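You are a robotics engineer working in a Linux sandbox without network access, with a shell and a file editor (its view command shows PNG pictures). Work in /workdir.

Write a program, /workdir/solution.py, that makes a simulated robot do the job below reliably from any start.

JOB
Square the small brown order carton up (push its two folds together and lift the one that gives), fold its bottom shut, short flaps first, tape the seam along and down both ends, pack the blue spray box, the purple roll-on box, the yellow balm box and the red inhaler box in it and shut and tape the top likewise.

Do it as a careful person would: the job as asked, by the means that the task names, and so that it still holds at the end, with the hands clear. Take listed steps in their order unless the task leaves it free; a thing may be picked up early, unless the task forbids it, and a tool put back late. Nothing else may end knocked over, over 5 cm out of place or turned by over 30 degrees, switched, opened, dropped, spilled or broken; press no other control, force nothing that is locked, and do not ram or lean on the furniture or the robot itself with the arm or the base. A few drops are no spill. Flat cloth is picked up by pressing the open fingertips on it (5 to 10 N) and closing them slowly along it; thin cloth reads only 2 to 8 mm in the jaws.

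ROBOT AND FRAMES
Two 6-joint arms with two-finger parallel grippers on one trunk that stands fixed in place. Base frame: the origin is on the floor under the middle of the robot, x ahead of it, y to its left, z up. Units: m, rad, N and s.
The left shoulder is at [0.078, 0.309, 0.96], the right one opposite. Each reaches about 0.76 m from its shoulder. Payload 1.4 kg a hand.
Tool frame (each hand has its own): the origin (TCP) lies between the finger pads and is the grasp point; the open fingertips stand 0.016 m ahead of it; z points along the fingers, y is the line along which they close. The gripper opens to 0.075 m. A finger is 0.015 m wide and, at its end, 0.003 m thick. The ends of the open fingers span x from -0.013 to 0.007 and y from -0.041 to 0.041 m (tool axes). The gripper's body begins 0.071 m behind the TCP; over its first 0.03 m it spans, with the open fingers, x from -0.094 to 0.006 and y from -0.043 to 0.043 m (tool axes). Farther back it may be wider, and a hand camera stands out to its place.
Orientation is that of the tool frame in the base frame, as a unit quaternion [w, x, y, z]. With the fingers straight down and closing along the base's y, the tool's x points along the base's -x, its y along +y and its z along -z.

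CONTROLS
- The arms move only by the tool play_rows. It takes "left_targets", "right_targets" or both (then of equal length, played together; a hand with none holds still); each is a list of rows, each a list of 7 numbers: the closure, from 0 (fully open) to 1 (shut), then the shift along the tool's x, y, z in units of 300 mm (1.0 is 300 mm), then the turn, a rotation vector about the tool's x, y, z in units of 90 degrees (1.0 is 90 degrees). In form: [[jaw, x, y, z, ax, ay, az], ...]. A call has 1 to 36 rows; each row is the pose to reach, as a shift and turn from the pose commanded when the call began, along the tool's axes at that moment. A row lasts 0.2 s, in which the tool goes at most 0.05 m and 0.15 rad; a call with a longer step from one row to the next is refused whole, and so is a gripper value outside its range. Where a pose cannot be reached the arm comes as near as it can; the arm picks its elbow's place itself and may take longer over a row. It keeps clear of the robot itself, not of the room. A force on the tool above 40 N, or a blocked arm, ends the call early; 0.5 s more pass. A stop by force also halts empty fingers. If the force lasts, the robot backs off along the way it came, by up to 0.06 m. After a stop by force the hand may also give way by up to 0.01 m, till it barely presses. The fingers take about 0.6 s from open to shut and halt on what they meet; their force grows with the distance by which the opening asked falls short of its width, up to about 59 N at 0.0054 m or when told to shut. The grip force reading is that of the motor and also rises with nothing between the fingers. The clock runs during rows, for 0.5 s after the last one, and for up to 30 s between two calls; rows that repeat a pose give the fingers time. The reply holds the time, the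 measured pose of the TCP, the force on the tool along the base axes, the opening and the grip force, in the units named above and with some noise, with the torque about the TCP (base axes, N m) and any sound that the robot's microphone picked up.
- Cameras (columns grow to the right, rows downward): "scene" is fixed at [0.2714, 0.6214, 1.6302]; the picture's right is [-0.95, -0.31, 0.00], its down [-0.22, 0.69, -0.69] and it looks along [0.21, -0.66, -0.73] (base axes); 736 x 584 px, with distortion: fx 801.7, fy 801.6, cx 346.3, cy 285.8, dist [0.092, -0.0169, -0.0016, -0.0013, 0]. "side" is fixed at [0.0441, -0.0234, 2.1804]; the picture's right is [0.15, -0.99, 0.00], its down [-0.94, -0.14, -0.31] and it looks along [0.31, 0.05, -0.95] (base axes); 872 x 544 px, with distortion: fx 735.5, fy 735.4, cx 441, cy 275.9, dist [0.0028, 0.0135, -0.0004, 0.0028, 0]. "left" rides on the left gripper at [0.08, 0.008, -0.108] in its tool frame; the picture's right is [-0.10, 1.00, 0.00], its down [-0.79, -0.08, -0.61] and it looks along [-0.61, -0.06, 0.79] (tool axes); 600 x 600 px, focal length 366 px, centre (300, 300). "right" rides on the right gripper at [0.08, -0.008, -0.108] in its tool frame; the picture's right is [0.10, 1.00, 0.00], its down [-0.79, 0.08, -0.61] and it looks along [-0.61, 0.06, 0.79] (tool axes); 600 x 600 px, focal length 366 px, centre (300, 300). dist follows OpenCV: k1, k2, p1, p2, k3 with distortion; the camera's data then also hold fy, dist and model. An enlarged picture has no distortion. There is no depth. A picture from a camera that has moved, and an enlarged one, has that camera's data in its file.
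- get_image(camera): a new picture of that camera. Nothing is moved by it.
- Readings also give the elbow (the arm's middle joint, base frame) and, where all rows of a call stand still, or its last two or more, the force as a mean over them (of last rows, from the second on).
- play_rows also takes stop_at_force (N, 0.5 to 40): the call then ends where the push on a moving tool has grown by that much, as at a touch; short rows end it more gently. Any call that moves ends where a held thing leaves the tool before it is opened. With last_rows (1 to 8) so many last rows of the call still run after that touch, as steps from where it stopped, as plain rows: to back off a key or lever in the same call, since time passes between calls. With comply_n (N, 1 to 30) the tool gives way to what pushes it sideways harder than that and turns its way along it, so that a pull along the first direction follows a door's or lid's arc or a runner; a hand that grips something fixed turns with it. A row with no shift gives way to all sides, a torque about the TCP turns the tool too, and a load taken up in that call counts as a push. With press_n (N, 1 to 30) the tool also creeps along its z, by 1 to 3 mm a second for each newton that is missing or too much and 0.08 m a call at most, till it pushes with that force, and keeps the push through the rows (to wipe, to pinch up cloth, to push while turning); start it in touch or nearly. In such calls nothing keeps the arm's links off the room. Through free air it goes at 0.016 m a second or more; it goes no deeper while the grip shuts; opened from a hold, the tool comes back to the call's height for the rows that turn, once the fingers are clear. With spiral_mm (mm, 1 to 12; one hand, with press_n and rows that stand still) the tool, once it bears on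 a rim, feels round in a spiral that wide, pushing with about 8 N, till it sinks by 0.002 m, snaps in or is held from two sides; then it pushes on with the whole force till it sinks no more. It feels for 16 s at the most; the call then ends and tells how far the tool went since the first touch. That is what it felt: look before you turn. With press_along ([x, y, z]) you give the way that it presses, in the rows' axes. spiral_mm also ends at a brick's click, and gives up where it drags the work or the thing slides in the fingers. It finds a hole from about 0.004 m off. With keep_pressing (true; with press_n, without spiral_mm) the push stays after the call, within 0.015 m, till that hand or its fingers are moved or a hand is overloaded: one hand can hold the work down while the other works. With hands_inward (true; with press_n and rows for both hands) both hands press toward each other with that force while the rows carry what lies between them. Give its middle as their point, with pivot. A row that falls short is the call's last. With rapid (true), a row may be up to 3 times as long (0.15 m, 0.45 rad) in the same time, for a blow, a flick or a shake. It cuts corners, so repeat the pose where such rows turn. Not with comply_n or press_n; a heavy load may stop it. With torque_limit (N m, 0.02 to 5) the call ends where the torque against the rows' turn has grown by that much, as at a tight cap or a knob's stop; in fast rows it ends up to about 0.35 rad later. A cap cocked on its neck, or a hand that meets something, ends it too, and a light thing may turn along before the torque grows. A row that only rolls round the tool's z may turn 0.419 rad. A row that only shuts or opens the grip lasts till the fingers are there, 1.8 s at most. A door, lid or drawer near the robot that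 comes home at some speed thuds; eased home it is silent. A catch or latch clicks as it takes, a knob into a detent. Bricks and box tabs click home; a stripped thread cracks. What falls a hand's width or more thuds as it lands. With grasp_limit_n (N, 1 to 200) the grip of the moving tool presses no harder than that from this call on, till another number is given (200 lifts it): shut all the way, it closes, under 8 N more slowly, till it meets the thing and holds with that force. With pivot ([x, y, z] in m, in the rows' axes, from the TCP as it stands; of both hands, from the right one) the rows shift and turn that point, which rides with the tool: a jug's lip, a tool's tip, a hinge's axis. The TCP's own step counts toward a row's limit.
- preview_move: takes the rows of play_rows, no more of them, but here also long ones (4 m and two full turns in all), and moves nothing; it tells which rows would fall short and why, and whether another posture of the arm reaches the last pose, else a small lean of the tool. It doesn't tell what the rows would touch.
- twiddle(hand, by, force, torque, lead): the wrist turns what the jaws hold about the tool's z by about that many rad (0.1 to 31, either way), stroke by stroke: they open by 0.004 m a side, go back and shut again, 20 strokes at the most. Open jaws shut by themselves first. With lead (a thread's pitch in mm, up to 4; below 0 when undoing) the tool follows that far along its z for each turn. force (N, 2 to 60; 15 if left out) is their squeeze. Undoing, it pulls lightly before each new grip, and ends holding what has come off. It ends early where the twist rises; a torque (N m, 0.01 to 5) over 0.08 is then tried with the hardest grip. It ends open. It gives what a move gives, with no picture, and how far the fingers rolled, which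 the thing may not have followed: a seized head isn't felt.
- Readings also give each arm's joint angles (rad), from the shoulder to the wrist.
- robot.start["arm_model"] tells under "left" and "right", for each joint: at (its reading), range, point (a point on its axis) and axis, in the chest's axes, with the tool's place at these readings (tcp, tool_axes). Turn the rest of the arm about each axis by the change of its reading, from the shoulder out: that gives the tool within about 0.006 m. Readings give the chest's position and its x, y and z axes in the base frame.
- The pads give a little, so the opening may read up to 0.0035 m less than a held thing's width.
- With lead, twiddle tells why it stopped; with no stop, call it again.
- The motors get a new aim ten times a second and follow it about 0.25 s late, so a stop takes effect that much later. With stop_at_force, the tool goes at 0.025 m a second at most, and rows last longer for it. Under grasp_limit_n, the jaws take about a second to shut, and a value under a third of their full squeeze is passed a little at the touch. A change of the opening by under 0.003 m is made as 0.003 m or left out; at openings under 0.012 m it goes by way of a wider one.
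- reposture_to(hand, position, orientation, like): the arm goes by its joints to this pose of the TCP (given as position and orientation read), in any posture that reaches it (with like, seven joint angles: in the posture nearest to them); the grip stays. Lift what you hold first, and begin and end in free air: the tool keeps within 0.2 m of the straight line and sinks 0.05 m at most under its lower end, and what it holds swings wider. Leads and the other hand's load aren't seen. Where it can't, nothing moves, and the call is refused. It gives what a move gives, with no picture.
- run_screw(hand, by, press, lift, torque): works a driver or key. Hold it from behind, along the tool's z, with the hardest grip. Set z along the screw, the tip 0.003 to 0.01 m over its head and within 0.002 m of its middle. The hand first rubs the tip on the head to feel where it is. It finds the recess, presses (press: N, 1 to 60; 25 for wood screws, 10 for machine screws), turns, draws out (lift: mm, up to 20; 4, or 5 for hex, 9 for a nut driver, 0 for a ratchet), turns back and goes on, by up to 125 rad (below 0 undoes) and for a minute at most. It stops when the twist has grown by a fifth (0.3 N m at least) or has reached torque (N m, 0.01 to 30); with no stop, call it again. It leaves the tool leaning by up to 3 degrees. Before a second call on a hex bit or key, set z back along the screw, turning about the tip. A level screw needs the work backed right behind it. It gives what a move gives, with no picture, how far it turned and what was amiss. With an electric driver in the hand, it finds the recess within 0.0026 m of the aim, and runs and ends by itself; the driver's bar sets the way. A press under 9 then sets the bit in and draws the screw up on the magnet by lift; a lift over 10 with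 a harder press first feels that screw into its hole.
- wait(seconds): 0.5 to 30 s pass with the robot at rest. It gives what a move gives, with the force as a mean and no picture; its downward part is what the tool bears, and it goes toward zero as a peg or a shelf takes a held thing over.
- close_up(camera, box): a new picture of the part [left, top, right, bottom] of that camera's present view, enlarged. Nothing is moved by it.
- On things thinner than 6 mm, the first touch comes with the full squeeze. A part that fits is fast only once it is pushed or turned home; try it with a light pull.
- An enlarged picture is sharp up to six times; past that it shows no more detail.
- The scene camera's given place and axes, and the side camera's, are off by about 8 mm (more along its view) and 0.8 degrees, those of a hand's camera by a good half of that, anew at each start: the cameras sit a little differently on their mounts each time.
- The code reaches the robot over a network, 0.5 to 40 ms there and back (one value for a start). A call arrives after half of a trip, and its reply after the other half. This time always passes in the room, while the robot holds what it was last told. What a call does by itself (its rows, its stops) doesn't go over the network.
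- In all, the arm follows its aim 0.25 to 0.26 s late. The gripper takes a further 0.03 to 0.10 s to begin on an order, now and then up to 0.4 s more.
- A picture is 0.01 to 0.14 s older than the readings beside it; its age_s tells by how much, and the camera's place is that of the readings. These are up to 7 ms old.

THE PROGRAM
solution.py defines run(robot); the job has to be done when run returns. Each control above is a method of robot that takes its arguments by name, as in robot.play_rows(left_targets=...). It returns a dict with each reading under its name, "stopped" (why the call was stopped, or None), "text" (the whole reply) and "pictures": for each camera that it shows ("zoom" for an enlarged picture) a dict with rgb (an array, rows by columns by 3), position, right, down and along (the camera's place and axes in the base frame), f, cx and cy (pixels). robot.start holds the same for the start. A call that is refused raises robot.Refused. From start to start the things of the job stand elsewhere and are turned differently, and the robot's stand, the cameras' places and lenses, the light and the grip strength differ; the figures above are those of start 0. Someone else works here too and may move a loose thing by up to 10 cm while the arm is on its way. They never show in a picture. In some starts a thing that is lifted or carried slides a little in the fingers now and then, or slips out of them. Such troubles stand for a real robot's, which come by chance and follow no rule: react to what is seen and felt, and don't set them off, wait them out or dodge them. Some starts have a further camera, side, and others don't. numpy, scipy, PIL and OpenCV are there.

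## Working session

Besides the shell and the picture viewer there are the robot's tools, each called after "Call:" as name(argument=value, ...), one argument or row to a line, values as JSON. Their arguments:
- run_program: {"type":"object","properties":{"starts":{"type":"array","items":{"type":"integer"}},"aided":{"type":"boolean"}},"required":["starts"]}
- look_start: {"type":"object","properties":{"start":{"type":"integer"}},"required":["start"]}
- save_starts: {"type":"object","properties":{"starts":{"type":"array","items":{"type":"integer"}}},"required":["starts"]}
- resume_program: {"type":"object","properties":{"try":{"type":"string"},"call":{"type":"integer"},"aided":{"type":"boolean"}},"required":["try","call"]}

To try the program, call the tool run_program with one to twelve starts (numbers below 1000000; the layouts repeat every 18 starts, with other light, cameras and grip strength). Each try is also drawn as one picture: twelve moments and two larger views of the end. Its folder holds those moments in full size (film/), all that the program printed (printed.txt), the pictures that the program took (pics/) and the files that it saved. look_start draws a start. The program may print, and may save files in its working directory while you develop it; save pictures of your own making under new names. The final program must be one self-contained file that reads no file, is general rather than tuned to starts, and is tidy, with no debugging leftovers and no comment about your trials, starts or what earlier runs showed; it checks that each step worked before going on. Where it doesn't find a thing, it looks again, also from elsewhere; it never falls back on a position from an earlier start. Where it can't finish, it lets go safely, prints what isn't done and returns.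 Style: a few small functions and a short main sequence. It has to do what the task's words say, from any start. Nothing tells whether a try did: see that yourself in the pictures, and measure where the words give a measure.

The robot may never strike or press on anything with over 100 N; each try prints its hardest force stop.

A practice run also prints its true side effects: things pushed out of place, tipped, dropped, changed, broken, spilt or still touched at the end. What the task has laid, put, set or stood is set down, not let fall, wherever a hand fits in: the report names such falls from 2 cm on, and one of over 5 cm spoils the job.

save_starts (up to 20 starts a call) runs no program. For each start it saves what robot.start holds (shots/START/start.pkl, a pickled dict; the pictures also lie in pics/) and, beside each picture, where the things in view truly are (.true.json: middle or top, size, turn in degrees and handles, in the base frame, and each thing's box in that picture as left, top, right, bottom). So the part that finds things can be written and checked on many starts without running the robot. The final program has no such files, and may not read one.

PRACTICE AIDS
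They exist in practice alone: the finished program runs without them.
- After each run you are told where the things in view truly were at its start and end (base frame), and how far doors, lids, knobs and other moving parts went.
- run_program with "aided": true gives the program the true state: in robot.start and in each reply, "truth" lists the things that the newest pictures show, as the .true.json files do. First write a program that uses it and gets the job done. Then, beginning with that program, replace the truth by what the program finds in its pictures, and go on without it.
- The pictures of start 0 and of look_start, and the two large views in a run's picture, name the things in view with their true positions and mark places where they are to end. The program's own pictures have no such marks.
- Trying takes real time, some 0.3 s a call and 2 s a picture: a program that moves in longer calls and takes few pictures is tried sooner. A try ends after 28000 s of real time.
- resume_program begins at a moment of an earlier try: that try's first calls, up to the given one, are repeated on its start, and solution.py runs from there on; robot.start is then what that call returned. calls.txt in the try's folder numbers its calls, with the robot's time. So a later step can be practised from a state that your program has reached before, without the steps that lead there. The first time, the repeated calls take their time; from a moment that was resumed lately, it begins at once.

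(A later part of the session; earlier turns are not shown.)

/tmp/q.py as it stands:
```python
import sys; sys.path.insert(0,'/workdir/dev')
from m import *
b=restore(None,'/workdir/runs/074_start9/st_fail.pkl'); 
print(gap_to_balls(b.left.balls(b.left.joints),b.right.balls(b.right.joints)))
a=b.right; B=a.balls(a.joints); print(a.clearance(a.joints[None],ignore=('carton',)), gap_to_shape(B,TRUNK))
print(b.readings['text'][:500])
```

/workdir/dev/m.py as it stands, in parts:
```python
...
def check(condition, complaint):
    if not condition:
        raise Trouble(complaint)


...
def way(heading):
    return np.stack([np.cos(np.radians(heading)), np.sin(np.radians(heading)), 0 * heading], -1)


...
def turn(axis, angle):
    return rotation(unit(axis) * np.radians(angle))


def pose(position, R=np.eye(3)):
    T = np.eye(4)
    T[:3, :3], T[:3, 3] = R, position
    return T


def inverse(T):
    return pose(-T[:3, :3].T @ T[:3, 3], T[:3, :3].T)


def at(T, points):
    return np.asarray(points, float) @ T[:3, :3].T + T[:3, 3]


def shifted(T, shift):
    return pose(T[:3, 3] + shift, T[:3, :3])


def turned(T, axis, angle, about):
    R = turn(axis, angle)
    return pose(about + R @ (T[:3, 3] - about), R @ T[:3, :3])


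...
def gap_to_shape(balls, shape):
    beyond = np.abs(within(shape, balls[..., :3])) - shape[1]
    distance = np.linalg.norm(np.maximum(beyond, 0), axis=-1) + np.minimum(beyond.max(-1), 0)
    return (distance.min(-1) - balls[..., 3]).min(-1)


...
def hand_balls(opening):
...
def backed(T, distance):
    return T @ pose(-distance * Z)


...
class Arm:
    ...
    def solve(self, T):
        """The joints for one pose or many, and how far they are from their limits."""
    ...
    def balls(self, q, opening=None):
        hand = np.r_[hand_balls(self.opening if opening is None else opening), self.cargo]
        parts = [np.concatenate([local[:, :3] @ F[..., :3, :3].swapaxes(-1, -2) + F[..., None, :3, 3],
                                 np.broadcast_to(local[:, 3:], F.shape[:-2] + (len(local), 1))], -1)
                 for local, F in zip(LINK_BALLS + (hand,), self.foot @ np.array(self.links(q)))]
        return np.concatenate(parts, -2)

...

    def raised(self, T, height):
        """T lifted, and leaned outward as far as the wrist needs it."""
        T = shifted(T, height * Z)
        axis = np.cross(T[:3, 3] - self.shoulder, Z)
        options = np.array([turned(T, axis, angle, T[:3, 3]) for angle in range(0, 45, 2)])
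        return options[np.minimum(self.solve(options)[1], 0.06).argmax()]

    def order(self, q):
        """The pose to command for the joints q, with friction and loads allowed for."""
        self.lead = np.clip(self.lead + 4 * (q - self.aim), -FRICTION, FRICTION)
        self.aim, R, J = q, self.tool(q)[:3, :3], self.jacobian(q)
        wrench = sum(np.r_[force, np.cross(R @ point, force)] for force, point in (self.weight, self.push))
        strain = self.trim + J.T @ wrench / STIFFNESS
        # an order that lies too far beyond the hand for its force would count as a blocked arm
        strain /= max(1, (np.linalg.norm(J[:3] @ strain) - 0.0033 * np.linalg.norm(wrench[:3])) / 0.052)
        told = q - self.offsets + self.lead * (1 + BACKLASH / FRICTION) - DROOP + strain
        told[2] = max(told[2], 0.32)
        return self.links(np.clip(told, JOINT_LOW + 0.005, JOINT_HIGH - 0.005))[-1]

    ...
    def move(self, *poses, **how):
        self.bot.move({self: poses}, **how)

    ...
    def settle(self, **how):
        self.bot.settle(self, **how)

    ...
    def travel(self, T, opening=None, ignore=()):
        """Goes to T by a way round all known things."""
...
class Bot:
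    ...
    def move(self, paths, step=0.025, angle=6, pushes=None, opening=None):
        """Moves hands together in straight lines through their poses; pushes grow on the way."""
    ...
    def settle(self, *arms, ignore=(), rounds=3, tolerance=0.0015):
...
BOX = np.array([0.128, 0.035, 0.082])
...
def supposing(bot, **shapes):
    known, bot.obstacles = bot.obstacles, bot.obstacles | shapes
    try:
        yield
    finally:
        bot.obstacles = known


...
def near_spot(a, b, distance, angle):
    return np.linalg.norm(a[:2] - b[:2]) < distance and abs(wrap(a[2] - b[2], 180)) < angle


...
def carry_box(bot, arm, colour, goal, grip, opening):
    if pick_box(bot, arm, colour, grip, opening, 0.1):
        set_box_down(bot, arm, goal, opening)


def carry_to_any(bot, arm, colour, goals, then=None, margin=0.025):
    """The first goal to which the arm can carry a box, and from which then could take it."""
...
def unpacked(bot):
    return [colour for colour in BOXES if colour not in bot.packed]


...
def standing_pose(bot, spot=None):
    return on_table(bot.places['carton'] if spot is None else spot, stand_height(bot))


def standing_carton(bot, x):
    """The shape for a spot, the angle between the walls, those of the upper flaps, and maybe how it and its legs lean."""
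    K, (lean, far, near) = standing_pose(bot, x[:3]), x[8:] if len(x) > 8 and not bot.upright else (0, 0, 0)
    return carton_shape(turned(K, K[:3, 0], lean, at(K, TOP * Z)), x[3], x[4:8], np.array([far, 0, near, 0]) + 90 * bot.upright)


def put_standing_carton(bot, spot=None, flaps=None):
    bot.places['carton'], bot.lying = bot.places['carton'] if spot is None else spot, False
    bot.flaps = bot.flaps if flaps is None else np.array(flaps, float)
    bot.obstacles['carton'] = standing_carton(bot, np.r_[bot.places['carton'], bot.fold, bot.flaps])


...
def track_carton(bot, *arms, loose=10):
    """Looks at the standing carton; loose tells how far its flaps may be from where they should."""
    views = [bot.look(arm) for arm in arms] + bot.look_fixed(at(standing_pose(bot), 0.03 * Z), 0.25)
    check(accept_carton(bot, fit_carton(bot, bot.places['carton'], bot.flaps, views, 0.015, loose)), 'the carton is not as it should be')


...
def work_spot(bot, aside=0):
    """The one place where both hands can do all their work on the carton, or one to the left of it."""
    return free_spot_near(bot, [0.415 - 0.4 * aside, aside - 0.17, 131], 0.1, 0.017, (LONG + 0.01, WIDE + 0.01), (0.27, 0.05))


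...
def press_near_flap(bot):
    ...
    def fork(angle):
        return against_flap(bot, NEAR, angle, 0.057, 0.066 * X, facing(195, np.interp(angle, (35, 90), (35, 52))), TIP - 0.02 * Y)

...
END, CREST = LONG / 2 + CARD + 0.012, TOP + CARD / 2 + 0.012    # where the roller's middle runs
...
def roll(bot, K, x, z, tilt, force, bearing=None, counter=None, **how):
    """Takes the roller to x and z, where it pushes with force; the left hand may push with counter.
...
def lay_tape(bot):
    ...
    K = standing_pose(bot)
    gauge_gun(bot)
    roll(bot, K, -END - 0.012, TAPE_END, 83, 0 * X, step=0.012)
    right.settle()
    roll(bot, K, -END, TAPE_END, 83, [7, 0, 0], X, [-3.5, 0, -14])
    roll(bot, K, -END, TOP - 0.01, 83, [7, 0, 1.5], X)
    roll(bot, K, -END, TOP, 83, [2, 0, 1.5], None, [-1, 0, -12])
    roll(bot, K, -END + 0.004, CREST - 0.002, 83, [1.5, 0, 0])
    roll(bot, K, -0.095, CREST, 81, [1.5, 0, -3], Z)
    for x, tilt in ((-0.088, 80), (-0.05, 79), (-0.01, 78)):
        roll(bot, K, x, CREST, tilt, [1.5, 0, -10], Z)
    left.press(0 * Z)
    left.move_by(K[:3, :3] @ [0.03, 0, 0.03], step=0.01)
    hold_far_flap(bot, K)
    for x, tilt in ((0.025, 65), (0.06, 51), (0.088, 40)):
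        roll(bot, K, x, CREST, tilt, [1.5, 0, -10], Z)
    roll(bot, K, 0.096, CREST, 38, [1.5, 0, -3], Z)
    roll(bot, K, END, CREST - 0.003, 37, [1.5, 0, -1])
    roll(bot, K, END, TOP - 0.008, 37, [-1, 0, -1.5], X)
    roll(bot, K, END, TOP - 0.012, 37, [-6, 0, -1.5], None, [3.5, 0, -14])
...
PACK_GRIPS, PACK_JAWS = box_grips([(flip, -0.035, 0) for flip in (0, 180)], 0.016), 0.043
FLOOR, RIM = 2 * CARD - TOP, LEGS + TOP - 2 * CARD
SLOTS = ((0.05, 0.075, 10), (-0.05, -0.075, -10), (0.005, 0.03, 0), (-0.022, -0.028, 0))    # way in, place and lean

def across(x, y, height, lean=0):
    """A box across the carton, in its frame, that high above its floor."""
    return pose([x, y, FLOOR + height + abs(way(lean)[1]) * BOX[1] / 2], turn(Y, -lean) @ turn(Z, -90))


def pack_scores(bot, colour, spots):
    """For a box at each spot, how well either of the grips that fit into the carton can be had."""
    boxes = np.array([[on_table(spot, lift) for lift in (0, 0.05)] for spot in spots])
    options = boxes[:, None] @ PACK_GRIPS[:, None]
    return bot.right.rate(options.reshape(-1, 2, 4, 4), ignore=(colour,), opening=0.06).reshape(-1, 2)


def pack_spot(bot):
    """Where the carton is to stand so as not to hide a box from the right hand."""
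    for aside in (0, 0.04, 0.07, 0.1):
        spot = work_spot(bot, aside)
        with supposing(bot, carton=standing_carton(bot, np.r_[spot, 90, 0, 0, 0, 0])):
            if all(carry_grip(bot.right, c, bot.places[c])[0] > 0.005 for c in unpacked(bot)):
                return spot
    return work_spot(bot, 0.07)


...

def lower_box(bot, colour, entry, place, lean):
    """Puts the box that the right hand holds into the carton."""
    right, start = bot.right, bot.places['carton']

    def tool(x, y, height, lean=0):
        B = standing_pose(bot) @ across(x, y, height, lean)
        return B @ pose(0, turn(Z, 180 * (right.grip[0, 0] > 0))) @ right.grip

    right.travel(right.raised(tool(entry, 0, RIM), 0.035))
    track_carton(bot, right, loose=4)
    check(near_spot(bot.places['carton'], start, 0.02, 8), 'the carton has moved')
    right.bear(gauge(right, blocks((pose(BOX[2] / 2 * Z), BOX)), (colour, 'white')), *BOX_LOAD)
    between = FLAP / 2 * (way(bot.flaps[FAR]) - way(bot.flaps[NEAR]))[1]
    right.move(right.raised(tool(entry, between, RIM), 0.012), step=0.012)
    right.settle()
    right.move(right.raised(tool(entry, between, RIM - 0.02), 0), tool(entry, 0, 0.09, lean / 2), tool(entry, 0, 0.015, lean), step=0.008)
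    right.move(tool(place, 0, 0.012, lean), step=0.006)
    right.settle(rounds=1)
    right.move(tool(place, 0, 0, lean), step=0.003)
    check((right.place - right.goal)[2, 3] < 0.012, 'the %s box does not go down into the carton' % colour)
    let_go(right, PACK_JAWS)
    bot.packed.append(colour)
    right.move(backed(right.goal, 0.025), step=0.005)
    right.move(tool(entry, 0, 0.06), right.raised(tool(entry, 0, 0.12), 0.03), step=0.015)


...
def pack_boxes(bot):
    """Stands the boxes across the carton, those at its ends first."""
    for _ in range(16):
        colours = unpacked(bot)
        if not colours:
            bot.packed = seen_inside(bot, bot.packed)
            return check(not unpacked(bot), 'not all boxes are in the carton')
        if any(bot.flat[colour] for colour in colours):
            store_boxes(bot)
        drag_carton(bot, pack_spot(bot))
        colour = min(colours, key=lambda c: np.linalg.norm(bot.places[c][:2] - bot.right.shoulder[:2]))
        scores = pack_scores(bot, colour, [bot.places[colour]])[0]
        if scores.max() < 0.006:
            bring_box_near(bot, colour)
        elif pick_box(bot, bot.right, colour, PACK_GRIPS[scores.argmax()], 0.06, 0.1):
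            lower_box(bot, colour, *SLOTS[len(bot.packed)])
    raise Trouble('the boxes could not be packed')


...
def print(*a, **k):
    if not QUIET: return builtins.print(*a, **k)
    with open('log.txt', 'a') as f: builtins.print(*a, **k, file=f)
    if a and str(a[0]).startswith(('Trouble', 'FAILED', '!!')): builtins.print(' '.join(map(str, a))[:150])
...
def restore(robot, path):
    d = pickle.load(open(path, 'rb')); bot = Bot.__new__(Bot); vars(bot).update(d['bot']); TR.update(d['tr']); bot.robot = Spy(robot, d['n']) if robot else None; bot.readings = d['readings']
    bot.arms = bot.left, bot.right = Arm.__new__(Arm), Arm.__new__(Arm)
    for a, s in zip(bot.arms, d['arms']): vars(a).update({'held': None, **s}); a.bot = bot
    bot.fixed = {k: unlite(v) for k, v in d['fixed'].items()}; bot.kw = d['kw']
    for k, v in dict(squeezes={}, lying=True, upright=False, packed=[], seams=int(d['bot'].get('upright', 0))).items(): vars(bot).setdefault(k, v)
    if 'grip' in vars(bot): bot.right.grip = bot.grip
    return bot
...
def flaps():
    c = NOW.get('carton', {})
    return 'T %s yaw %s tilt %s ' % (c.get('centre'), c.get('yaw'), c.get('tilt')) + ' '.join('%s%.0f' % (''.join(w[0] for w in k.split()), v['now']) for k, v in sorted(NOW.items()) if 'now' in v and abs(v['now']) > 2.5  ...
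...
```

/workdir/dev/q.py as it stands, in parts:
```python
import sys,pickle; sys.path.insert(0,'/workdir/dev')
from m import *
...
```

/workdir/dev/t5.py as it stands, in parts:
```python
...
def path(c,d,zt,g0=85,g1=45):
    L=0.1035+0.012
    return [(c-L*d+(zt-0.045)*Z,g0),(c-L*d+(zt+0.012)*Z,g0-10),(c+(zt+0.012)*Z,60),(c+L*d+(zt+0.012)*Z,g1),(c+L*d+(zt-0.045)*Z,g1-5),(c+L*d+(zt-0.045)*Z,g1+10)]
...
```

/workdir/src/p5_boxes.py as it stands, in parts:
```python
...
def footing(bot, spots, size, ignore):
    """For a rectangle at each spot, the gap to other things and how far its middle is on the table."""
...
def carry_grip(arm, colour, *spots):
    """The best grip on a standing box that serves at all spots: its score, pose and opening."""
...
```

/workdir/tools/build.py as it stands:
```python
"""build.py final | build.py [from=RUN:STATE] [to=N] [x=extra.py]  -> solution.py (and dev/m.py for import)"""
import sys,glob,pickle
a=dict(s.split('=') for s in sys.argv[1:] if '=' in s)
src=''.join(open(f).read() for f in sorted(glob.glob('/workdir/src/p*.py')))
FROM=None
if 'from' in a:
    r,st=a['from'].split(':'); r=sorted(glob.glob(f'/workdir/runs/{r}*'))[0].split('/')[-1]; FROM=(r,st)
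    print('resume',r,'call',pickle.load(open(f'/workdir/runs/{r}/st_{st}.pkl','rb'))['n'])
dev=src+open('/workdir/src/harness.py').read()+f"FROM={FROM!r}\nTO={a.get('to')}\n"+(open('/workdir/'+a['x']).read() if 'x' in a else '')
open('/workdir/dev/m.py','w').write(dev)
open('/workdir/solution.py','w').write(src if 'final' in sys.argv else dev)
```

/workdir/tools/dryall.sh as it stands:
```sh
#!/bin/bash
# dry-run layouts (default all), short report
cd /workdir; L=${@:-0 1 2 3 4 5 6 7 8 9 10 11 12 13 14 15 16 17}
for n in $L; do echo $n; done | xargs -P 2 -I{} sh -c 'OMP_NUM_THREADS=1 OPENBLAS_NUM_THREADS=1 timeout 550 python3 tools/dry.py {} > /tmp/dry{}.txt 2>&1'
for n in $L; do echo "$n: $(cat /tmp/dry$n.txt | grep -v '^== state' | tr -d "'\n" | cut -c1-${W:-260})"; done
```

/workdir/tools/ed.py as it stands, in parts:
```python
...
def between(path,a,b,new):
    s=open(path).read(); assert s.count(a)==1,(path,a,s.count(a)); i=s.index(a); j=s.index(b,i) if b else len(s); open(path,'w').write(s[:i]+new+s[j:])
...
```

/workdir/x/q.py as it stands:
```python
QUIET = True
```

View /workdir/v/a.png

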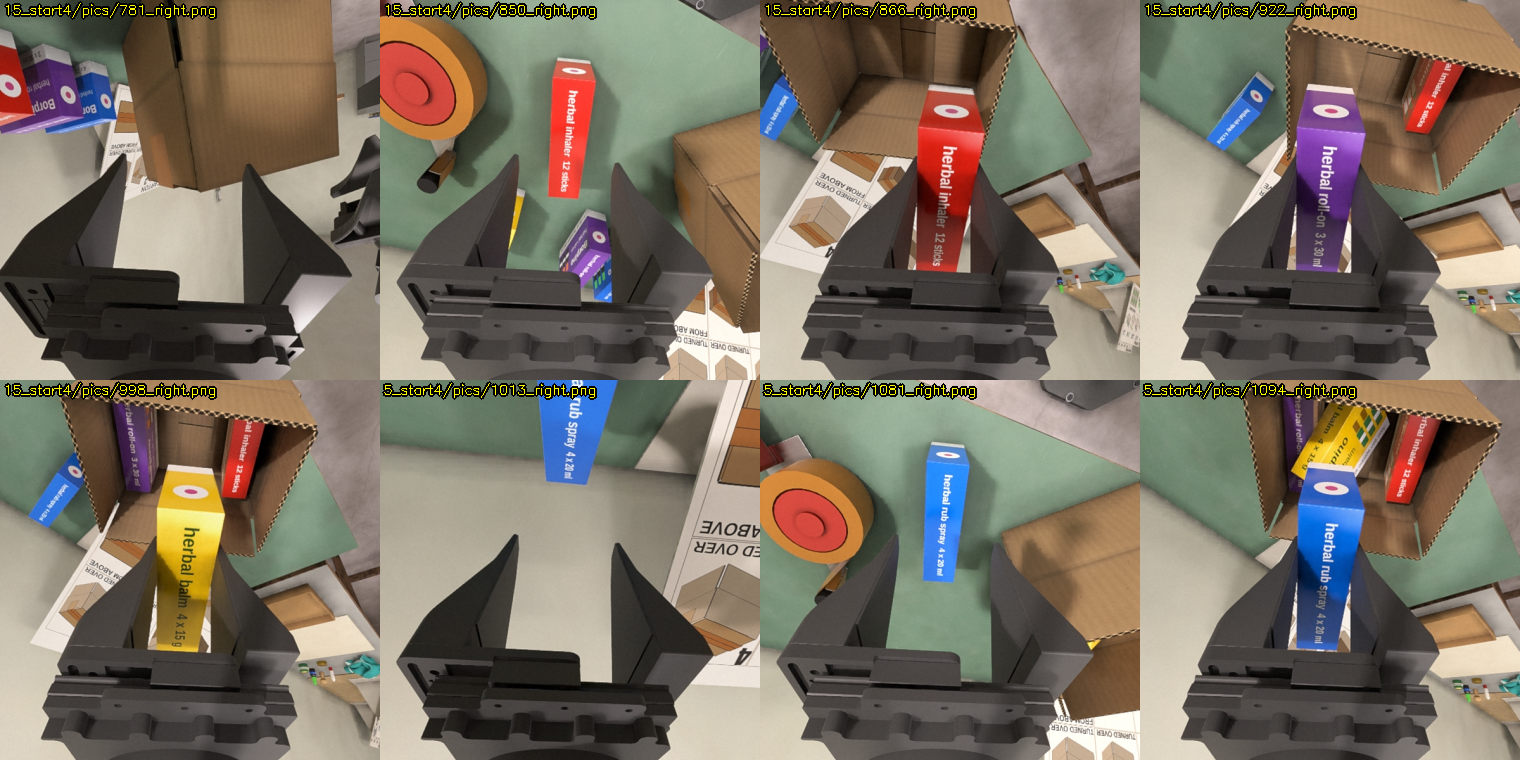

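```bash
cd /workdir; cat > /tmp/t.py <<'EOF'
import sys; sys.path.insert(0,'/workdir/dev')
from q import *
bot=restore(None,'/workdir/runs/115_start4/st_c824.pkl'); R=bot.right
bot.flaps[:]=0; bot.fold=90
for spot in ((0.415,-0.17,131),(0.4,-0.135,131),(0.435,-0.096,131),(0.465,-0.16,131)):
  bot.places['carton']=np.array(spot); put_standing_carton(bot); S=bot.obstacles['carton']; K=standing_pose(bot)
  for entry,place,lean in SLOTS[:3]:
    grip=PACK_GRIPS[0]
    def tool(x, y, height, lean=0): return standing_pose(bot) @ across(x, y, height, lean) @ pose(0, turn(Z, 180 * (grip[0, 0] > 0))) @ grip
    P=[R.raised(tool(entry, 0, RIM), 0.012),R.raised(tool(entry, 0, RIM - 0.02), 0), tool(entry, 0, 0.09, lean / 2), tool(entry, 0, 0.015, lean),tool(place, 0, 0.0, lean)]
    out=[]
    for T in P:
        B=inverse(K)@T@inverse(grip); c=at(B,np.array(list(itertools.product((-.064,.064),(-.0175,.0175),(0,.082))))); low=c[::2]
        q,room=R.solve(T); b=R.balls(q,0.034)[:len(hand_balls(0))+16]
        out.append('%.0f° y%.0f..%.0f r%.2f g%.0f'%(np.degrees(np.arccos(-T[2,2])),low[:,1].min()*1000,low[:,1].max()*1000,room,gap_to_shape(b,S)*1000))
    print(spot[:2],entry,' | '.join(out))
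print((inverse(K)@T)[:3].round(2))
EOF
python3 /tmp/t.py
```

```text
(0.415, -0.17) 0.05 6° y-72..56 r0.06 g86 | 0° y-64..64 r0.07 g57 | 5° y-64..64 r0.29 g30 | 10° y-64..64 r0.51 g14 | 10° y-64..64 r0.58 g4
(0.415, -0.17) -0.05 10° y-75..51 r0.10 g86 | 4° y-69..59 r0.09 g58 | 5° y-64..64 r0.32 g30 | 10° y-64..64 r0.64 g14 | 10° y-64..64 r0.68 g4
(0.415, -0.17) 0.005 8° y-74..53 r0.09 g86 | 2° y-67..61 r0.09 g59 | 0° y-64..64 r0.30 g35 | 0° y-64..64 r0.57 g15 | 0° y-64..64 r0.64 g4
(0.4, -0.135) 0.05 8° y-74..52 r0.10 g86 | 2° y-67..61 r0.10 g57 | 5° y-64..64 r0.29 g30 | 10° y-64..64 r0.52 g14 | 10° y-64..64 r0.60 g4
(0.4, -0.135) -0.05 10° y-76..51 r0.11 g86 | 4° y-69..59 r0.10 g58 | 5° y-64..64 r0.31 g30 | 10° y-64..64 r0.62 g14 | 10° y-64..64 r0.67 g4
(0.4, -0.135) 0.005 8° y-74..53 r0.09 g86 | 2° y-67..61 r0.08 g59 | 0° y-64..64 r0.30 g35 | 0° y-64..64 r0.57 g15 | 0° y-64..64 r0.63 g4
(0.435, -0.096) 0.05 12° y-79..46 r0.11 g86 | 6° y-72..55 r0.08 g57 | 5° y-64..64 r0.17 g30 | 10° y-64..64 r0.40 g14 | 10° y-64..64 r0.48 g4
(0.435, -0.096) -0.05 14° y-80..45 r0.11 g86 | 8° y-74..53 r0.08 g58 | 5° y-64..64 r0.18 g30 | 10° y-64..64 r0.49 g14 | 10° y-64..64 r0.53 g4
(0.435, -0.096) 0.005 12° y-79..47 r0.09 g87 | 6° y-72..56 r0.06 g60 | 0° y-64..64 r0.18 g35 | 0° y-64..64 r0.44 g15 | 0° y-64..64 r0.51 g4
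(0.465, -0.16) 0.05 10° y-76..50 r0.07 g86 | 6° y-72..56 r0.10 g57 | 5° y-64..64 r0.16 g30 | 10° y-64..64 r0.37 g14 | 10° y-64..64 r0.45 g4
(0.465, -0.16) -0.05 14° y-79..46 r0.08 g86 | 10° y-75..51 r0.11 g58 | 5° y-64..64 r0.17 g30 | 10° y-64..64 r0.51 g14 | 10° y-64..64 r0.54 g4
(0.465, -0.16) 0.005 12° y-78..48 r0.09 g86 | 6° y-71..56 r0.06 g59 | 0° y-64..64 r0.18 g35 | 0° y-64..64 r0.44 g15 | 0° y-64..64 r0.51 g4
[[-0.    1.    0.    0.03]
 [ 1.   -0.   -0.    0.04]
 [-0.    0.   -1.    0.03]]
```

```bash
cd /workdir; cat > /tmp/e.py <<'EOF'
import sys; sys.path.insert(0,'tools'); from ed import *
between(p2,'    def raised(self, T, height):','    def order','''    def raised(self, T, height, about=np.zeros(3)):
        """T lifted, and leaned outward about a point of the tool as far as the wrist needs it."""
        T = shifted(T, height * Z)
        axis = np.cross(T[:3, 3] - self.shoulder, Z)
        options = np.array([turned(T, axis, angle, at(T, about)) for angle in range(0, 45, 2)])
        return options[np.minimum(self.solve(options)[1], 0.06).argmax()]

''')
sub(pp,"SLOTS = ((0.05, 0.075, 10), (-0.05, -0.075, -10), (0.005, 0.03, 0), (-0.022, -0.028, 0))    # way in, place and lean",
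 "# way in, place and lean; the boxes stand on the short flaps, since they would tip into the gap between those\nSLOTS = ((0.05, 0.077, 10), (-0.05, -0.077, -10), (0.01, 0.039, 0), (-0.019, -0.038, 0))")
between(pp,"        B = standing_pose(bot) @ across(x, y, height, lean)","    track_carton(bot, right, loose=4)",'''        B = standing_pose(bot) @ across(x, y, height, lean) @ pose(0, turn(Z, 180 * (right.grip[0, 0] > 0)))
        return right.raised(B @ right.grip, 0, inverse(right.grip)[:3, 3])

    right.travel(tool(entry, 0, RIM + 0.04))
''')
between(pp,"    right.move(right.raised(tool(entry, between, RIM), 0.012), step=0.012)","    right.move(tool(place, 0, 0.012, lean)",'''    right.move(tool(entry, between, RIM + 0.02), step=0.012)
    right.settle()
    right.move(tool(entry, between, RIM - 0.02), tool(entry, 0, 0.09, lean / 2), tool(entry, 0, 0.015, lean), step=0.008)
    right.settle(rounds=1)
''')
sub(pp,'''    right.move(tool(place, 0, 0.012, lean), step=0.006)
    right.settle(rounds=1)
''','''    right.move(tool(place, 0, 0.012, lean), step=0.005)
''')
sub(pp,'''    right.move(backed(right.goal, 0.025), step=0.005)
    right.move(tool(entry, 0, 0.06), right.raised(tool(entry, 0, 0.12), 0.03), step=0.015)
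''','''    right.move(backed(right.goal, 0.04), step=0.005)
    right.move(tool(entry, 0, 0.08), tool(entry, 0, 0.15), step=0.015)
''')
# tape
sub(p8,"roll(bot, K, -0.095, CREST, 81,","roll(bot, K, -0.095, CREST, 82,")
sub(p8,'''    for x, tilt in ((-0.088, 80), (-0.05, 79), (-0.01, 78)):
        roll(bot, K, x, CREST, tilt, [1.5, 0, -10], Z)
''','''    for x in (-0.088, -0.05, -0.018):
        roll(bot, K, x, CREST, 82, [1.5, 0, -10], Z)
''')
sub(p7,"np.interp(angle, (35, 90), (35, 52))","np.interp(angle, (35, 90), (35, 50))")
EOF
python3 /tmp/e.py; python3 tools/build.py; sed -n '/^def carry_grip/,/^def pick_box/p;/^def carry_to_any/,/^def unpacked/p' src/p5_boxes.py; cat > /tmp/t.py <<'EOF'
import sys; sys.path.insert(0,'/workdir/dev')
from q import *
bot=restore(None,'/workdir/runs/115_start0/st_fail.pkl'); R=bot.right
print(bot.places)
for c in ('yellow','red'): print(c,carry_grip(R,c,bot.places[c])[0])
colour='yellow'
shoulder = bot.right.shoulder * [1, 1, 0]
goals = np.array([np.r_[(shoulder + r * way(azimuth))[:2], azimuth + swing] for r in np.arange(0.26, 0.52, 0.02) for azimuth in range(-60, 20, 4) for swing in (0, 25, -25)])
gap, inside = footing(bot, goals, BOX, (colour,)); ps=pack_scores(bot, colour, goals).max(1)
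merit = np.minimum(gap, 0.05) + np.minimum(inside, 0.07) + 3 * ps
for k in np.argsort(-merit)[:6]: print(goals[k],'%.3f %.3f %.3f'%(gap[k],inside[k],ps[k]),carry_grip(R,colour,bot.places[colour],goals[k])[0],carry_grip(R,colour,goals[k])[0])
EOF
python3 /tmp/t.py; grep "carry_box\|== " runs/115_start0/log.txt | cut -c1-80 | grep -v state
```

```text
def carry_grip(arm, colour, *spots):
    """The best grip on a standing box that serves at all spots: its score, pose and opening."""
    choices = list(itertools.product((0, 180), (0, -0.02, 0.02), (0, 10, -10, 20, 30, 40, 48)))
    grips, found = box_grips(choices, 0.03), []
    options = np.array([on_table(spot, lift) for spot in spots for lift in (0, 0.04)]) @ grips[:, None]
    costs = np.array([0.05 * abs(offset) + 4e-5 * abs(lean) for _, offset, lean in choices])
    for opening in (0.06, 0.048):
        scores = np.minimum(arm.rate(options, ignore=(colour,), opening=opening), 0.008)
        best = (scores - costs - (scores < 0.001)).argmax()
        found.append((scores[best], grips[best], opening))
    return max(found, key=lambda grip: grip[0] + grip[2] / 4)


def pick_box(bot, arm, colour, grip, opening, lift):
def carry_to_any(bot, arm, colour, goals, then=None, margin=0.025):
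    """The first goal to which the arm can carry a box, and from which then could take it."""
    start = bot.places[colour]
    if carry_grip(arm, colour, start)[0] < 0.001:
        return None
    gap, inside = footing(bot, goals, BOX, (colour,))
    elsewhere = [not near_spot(spot, start, 0.025, 15) for spot in goals]
    for spot in np.array(goals)[(gap > margin) & (inside > 0.05) & elsewhere][:40]:
        if then is None or carry_grip(then, colour, spot)[0] > 0.007:
            for goal in (spot, spot + [0, 0, 180]):
                score, grip, opening = carry_grip(arm, colour, start, goal)
                if score > 0.001:
                    return arm, colour, goal, grip, opening


def store_depth(bot):
    """How far in on the table the boxes wait to be packed."""
    return np.clip(at(inverse(bot.table), bot.right.shoulder)[0] + 0.58, 0.345, 0.415)


def stored(bot, colour):
    x, y, heading = in_table(bot, bot.places[colour])
    return not bot.flat[colour] and x > store_depth(bot) - 0.03 and y < 0.03 and abs(wrap(heading, 180)) < 20


def next_box_move(bot, colours):
    """What to do next to get one of these boxes standing at the back of the table."""
    slots, anywhere = ([table_spot(bot, store_depth(bot) + x, y, 0) for x in (0, 0.025) for y in np.arange(-0.24, 0.01, pitch)]
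                       for pitch in (0.071, 0.01))
    middle = [table_spot(bot, x, y, heading) for x in np.arange(0.08, 0.26, 0.03)
              for y in np.arange(-0.1, 0.4, 0.03) for heading in (0, 30, -30)]
    middle.sort(key=lambda spot: np.linalg.norm(spot[:2] - [0.37, -0.02]))
    colours = sorted(colours, key=lambda colour: bot.places[colour][1])
    standing, flat = [c for c in colours if not bot.flat[c]], [c for c in colours if bot.flat[c]]
    for colour in standing:
        yield carry_box, carry_to_any(bot, bot.right, colour, slots, margin=0.028)
    for colour in standing:
        for arm in () if near_spot(bot.places[colour], middle[0], 0.04, 40) else bot.arms:
            yield carry_box, carry_to_any(bot, arm, colour, middle, bot.right)
    for colour in standing:
        yield carry_box, carry_to_any(bot, bot.right, colour, anywhere, margin=0.022)
    for colour in flat:
        clamp, _ = tumbling(bot, colour, bot.places[colour])
        yield tumble, clamp and clamp.score > 0.005 and (colour,)
    for colour in flat:
        yield slide_box, slide_to_tumble(bot, colour)
    for colour in flat[::-1]:
        yield slide_box, slide_apart(bot, colour)


def unpacked(bot):
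{'carton': array([  0.476,  -0.165, 131.944]), 'leaflet': array([0.789, 0.064, 0.079]), 'gun': array([ 0.473, -0.459, 49.875]), 'blue': array([ 0.422, -0.324, 20.767]), 'purple': array([ 0.421, -0.324, 20.85 ]), 'yellow': array([ 0.713, -0.376, -0.333]), 'red': array([  0.711,  -0.449, 179.567]), 'home': array([ 0.593, -0.571, 11.01 ])}
yellow 0.008
red 0.008
[  0.45   -0.544 -32.   ] 0.004 0.083 0.020 0.004729273373561218 0.008
[  0.467  -0.554 -32.   ] 0.004 0.100 0.020 0.004729273373561218 0.008
[  0.448  -0.582 -36.   ] 0.004 0.081 0.020 0.0068540630292887655 0.008
[ 0.467 -0.554 -7.   ] 0.004 0.100 0.020 0.004729273373561218 0.008
[  0.448  -0.582 -11.   ] 0.004 0.081 0.020 0.004729273373561218 0.008
[ 0.45  -0.544 -7.   ] 0.004 0.083 0.020 0.004729273373561218 0.00766634380988324
== 1 cal: call 40 t=79 real 45 cpu 7
== 2 find the things: call 58 t=130 real 73 cpu 20
== 3 slide the carton aside: call 80 t=171 real 17 cpu 2
  105 carry_box right yellow [ 0.715 -0.377 -0.147]  19s
  130 carry_box left purple [ 0.448  0.08  -0.169]  16s
  154 carry_box right purple [ 0.709 -0.307  0.442]  16s
  177 carry_box left blue [0.452 0.081 0.575]  14s
  202 carry_box right blue [ 0.71  -0.238 -0.417]  17s
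  271 carry_box left red [  0.448  -0.01  180.305]  18s
  296 carry_box right red [  0.711  -0.449 179.837]  19s
== 4 stand the boxes aside: call 296 t=456 real 153 cpu 9
== 5 square the carton: call 375 t=593 real 79 cpu 5
== 6 stand it up: call 395 t=627 real 22 cpu 3
== 7 shut and tape its bottom: call 588 t=918 real 213 cpu 19
== 8 turn it over: call 637 t=989 real 51 cpu 9
  662 carry_box right purple [ 0.421 -0.324 20.63 ]  20s
  718 carry_box right blue [ 0.423 -0.325 20.663]  21s
```

```bash
cd /workdir; cat > /tmp/e.py <<'EOF'
import sys; sys.path.insert(0,'tools'); from ed import *
between(pp,'def pack_spot(bot):','def lower_box','''def handy_spots(bot, colour):
    """Free spots near the right shoulder from which a box can be packed; the best come first."""
    shoulder = bot.right.shoulder * [1, 1, 0]
    spots = np.array([np.r_[(shoulder + r * way(azimuth))[:2], azimuth + swing]
                      for r in np.arange(0.26, 0.52, 0.02) for azimuth in range(-60, 20, 4) for swing in (0, 25, -25)])
    gap, inside = footing(bot, spots, BOX, (colour,))
    merit = np.minimum(gap, 0.05) + np.minimum(inside, 0.07)
    free = np.flatnonzero((gap > 0.018) & (inside > 0.05))
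    scores = pack_scores(bot, colour, spots[free]).max(1) if len(free) else np.zeros(0)
    return spots[[free[k] for k in np.argsort(-merit[free] - 3 * scores) if scores[k] > 0.008]]


def nearest_unpacked(bot):
    return min(unpacked(bot), key=lambda colour: np.linalg.norm(bot.places[colour][:2] - bot.right.shoulder[:2]))


def pack_spot(bot):
    """Where the carton is to stand so as to leave the right hand room for the boxes; it stays if it may."""
    spots = [work_spot(bot, aside) for aside in (0, 0.04, 0.07, 0.1)]
    for spot in sorted(spots, key=lambda spot: not near_spot(spot, bot.places['carton'], 0.012, 3.5)):
        with supposing(bot, carton=standing_carton(bot, np.r_[spot, 90, 0, 0, 0, 0])):
            if (all(carry_grip(bot.right, colour, bot.places[colour])[0] > 0.005 for colour in unpacked(bot))
                    and len(handy_spots(bot, nearest_unpacked(bot))) > 2):
                return spot
    return spots[2]


def bring_box_near(bot, colour):
    spots = handy_spots(bot, colour)
    move = len(spots) and carry_to_any(bot, bot.right, colour, spots, margin=0.015)
    check(move, 'there is no way to bring the %s box near' % colour)
    carry_box(bot, *move)


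''')
sub(pp,'''        colour = min(colours, key=lambda c: np.linalg.norm(bot.places[c][:2] - bot.right.shoulder[:2]))
''','''        colour = nearest_unpacked(bot)
''')
EOF
python3 /tmp/e.py; python3 tools/build.py; for s in 0 1 2 4 13 16; do grep -h " tape [0-9]" runs/115_start$s/log.txt | sed "s/^/$s /"; done; grep -B8 "call 565" runs/115_start16/log.txt | cut -c1-140;  W=400 timeout 570 tools/dryall.sh 2>&1 | sed 's/hands.play:[0-9]*=[-0-9]* //' | cut -c1-200
```

```text
0   588 tape 4 [33 31 32 31 34 32 33 11 10 33 32]
1   605 tape 4 [30 28 29 29 29 28 29 19 18 28 26]
1   1116 tape 4 [28 29 29 29 30 30 32 22 22 30 29]
2   900 tape 4 [29 29 29 29 29 30 30 21 20 28 27]
4   721 tape 4 [33 31 31 30 31 32 32 15 14 30 29]
13   558 tape 4 [32 32 32 32 23 25 27 20 20 30 28]
16   565 tape 12 [33 31 31 31 31 31 31 21 18  0  0]
16   695 tape 4 [31 31 31 32 30 31 30 21 20 33 31]
16   1274 tape 4 [31 31 31 31 33 32 30 22 22 27 27]
  469 gun at [ 0.379 -0.572 24.066] err [-2.  2.  1.]
  473 gun at [ 0.378 -0.571 23.565] err [-3.  3.  1.]
  487 carton [  0.428  -0.169 131.826] fold 89 [89. 89. 89. 94.] err [-1.  3. -0.]  90 bbf90 fbf89 ftf-3 lbf90 lw89 rbf90 rw89 q 0.88 [103, 
  491 gauge [ 2. -0. -0.] [ 0.2 -0.4 -0.1]  roller true[-149.   11.   18.] own[-149.   10.   19.] g85
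== state c536 call 536 t=787
   NOTE 537 ['heard: snap']
  547 gun at [ 0.378 -0.576 24.225] err [-3.  2.  1.]
  565 tape 12 [33 31 31 31 31 31 31 21 18  0  0]
!! call 565 shut_and_tape:2369 check_tape:2775 check_tape:2360
0: t=1556 calls=640 leafletL/pick_box:1523=-1
1: t=1608 calls=667 blueR/pick_box^:1515=3 purpleR/pick_box:1523=3
2: t=1606 calls=671 trunkR/set_box_down^:1552=0 trunkR/let_go^:1543=0 trunkR/pick_box:1515=2
3: t=1563 calls=645 trunkR/let_go^:1543=4 trunkR/set_box_down^:1552=4
4: t=1555 calls=640 hands/play:1382=2
5: t=1563 calls=643 trunkR/let_go^:1543=4 trunkR/set_box_down^:1552=4
6: t=1538 calls=630 hands/play:1382=0
7: t=1565 calls=645 trunkR/set_box_down^:1552=0 trunkR/let_go^:1543=0
8: t=1574 calls=649 gunR/pick_gun:2192=-1 gunR/pick_gun^:2192=-1 trunkL/fold_short_flaps^:2048=1 redR/feel_table:1723=4 redR/push_folds:1744=4
9: t=1503 calls=610 trunkL/fold_short_flaps^:2048=-2 trunkR/set_box_down^:1550=1 trunkR/let_go^:1543=1 trunkL/approach^:1878=2 redR/pick_box:1523=3 trunkR/lay_tape:2331=3 trunkR/lay_tape^:2331=3 trunk
10: t=1557 calls=641 redR/pick_box:1523=4
11: t=1548 calls=638 hands/play:1382=-3
12: t=1509 calls=622 hands/play:1382=-0
13: t=1571 calls=641 purpleR/pick_box:1523=1 purpleR/pick_box^:1515=3
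14: t=1562 calls=642 
15: t=1557 calls=641 hands/play:1382=2
16: t=1478 calls=606 
17: t=1557 calls=645 purpleR/pick_box:1523=-1
```

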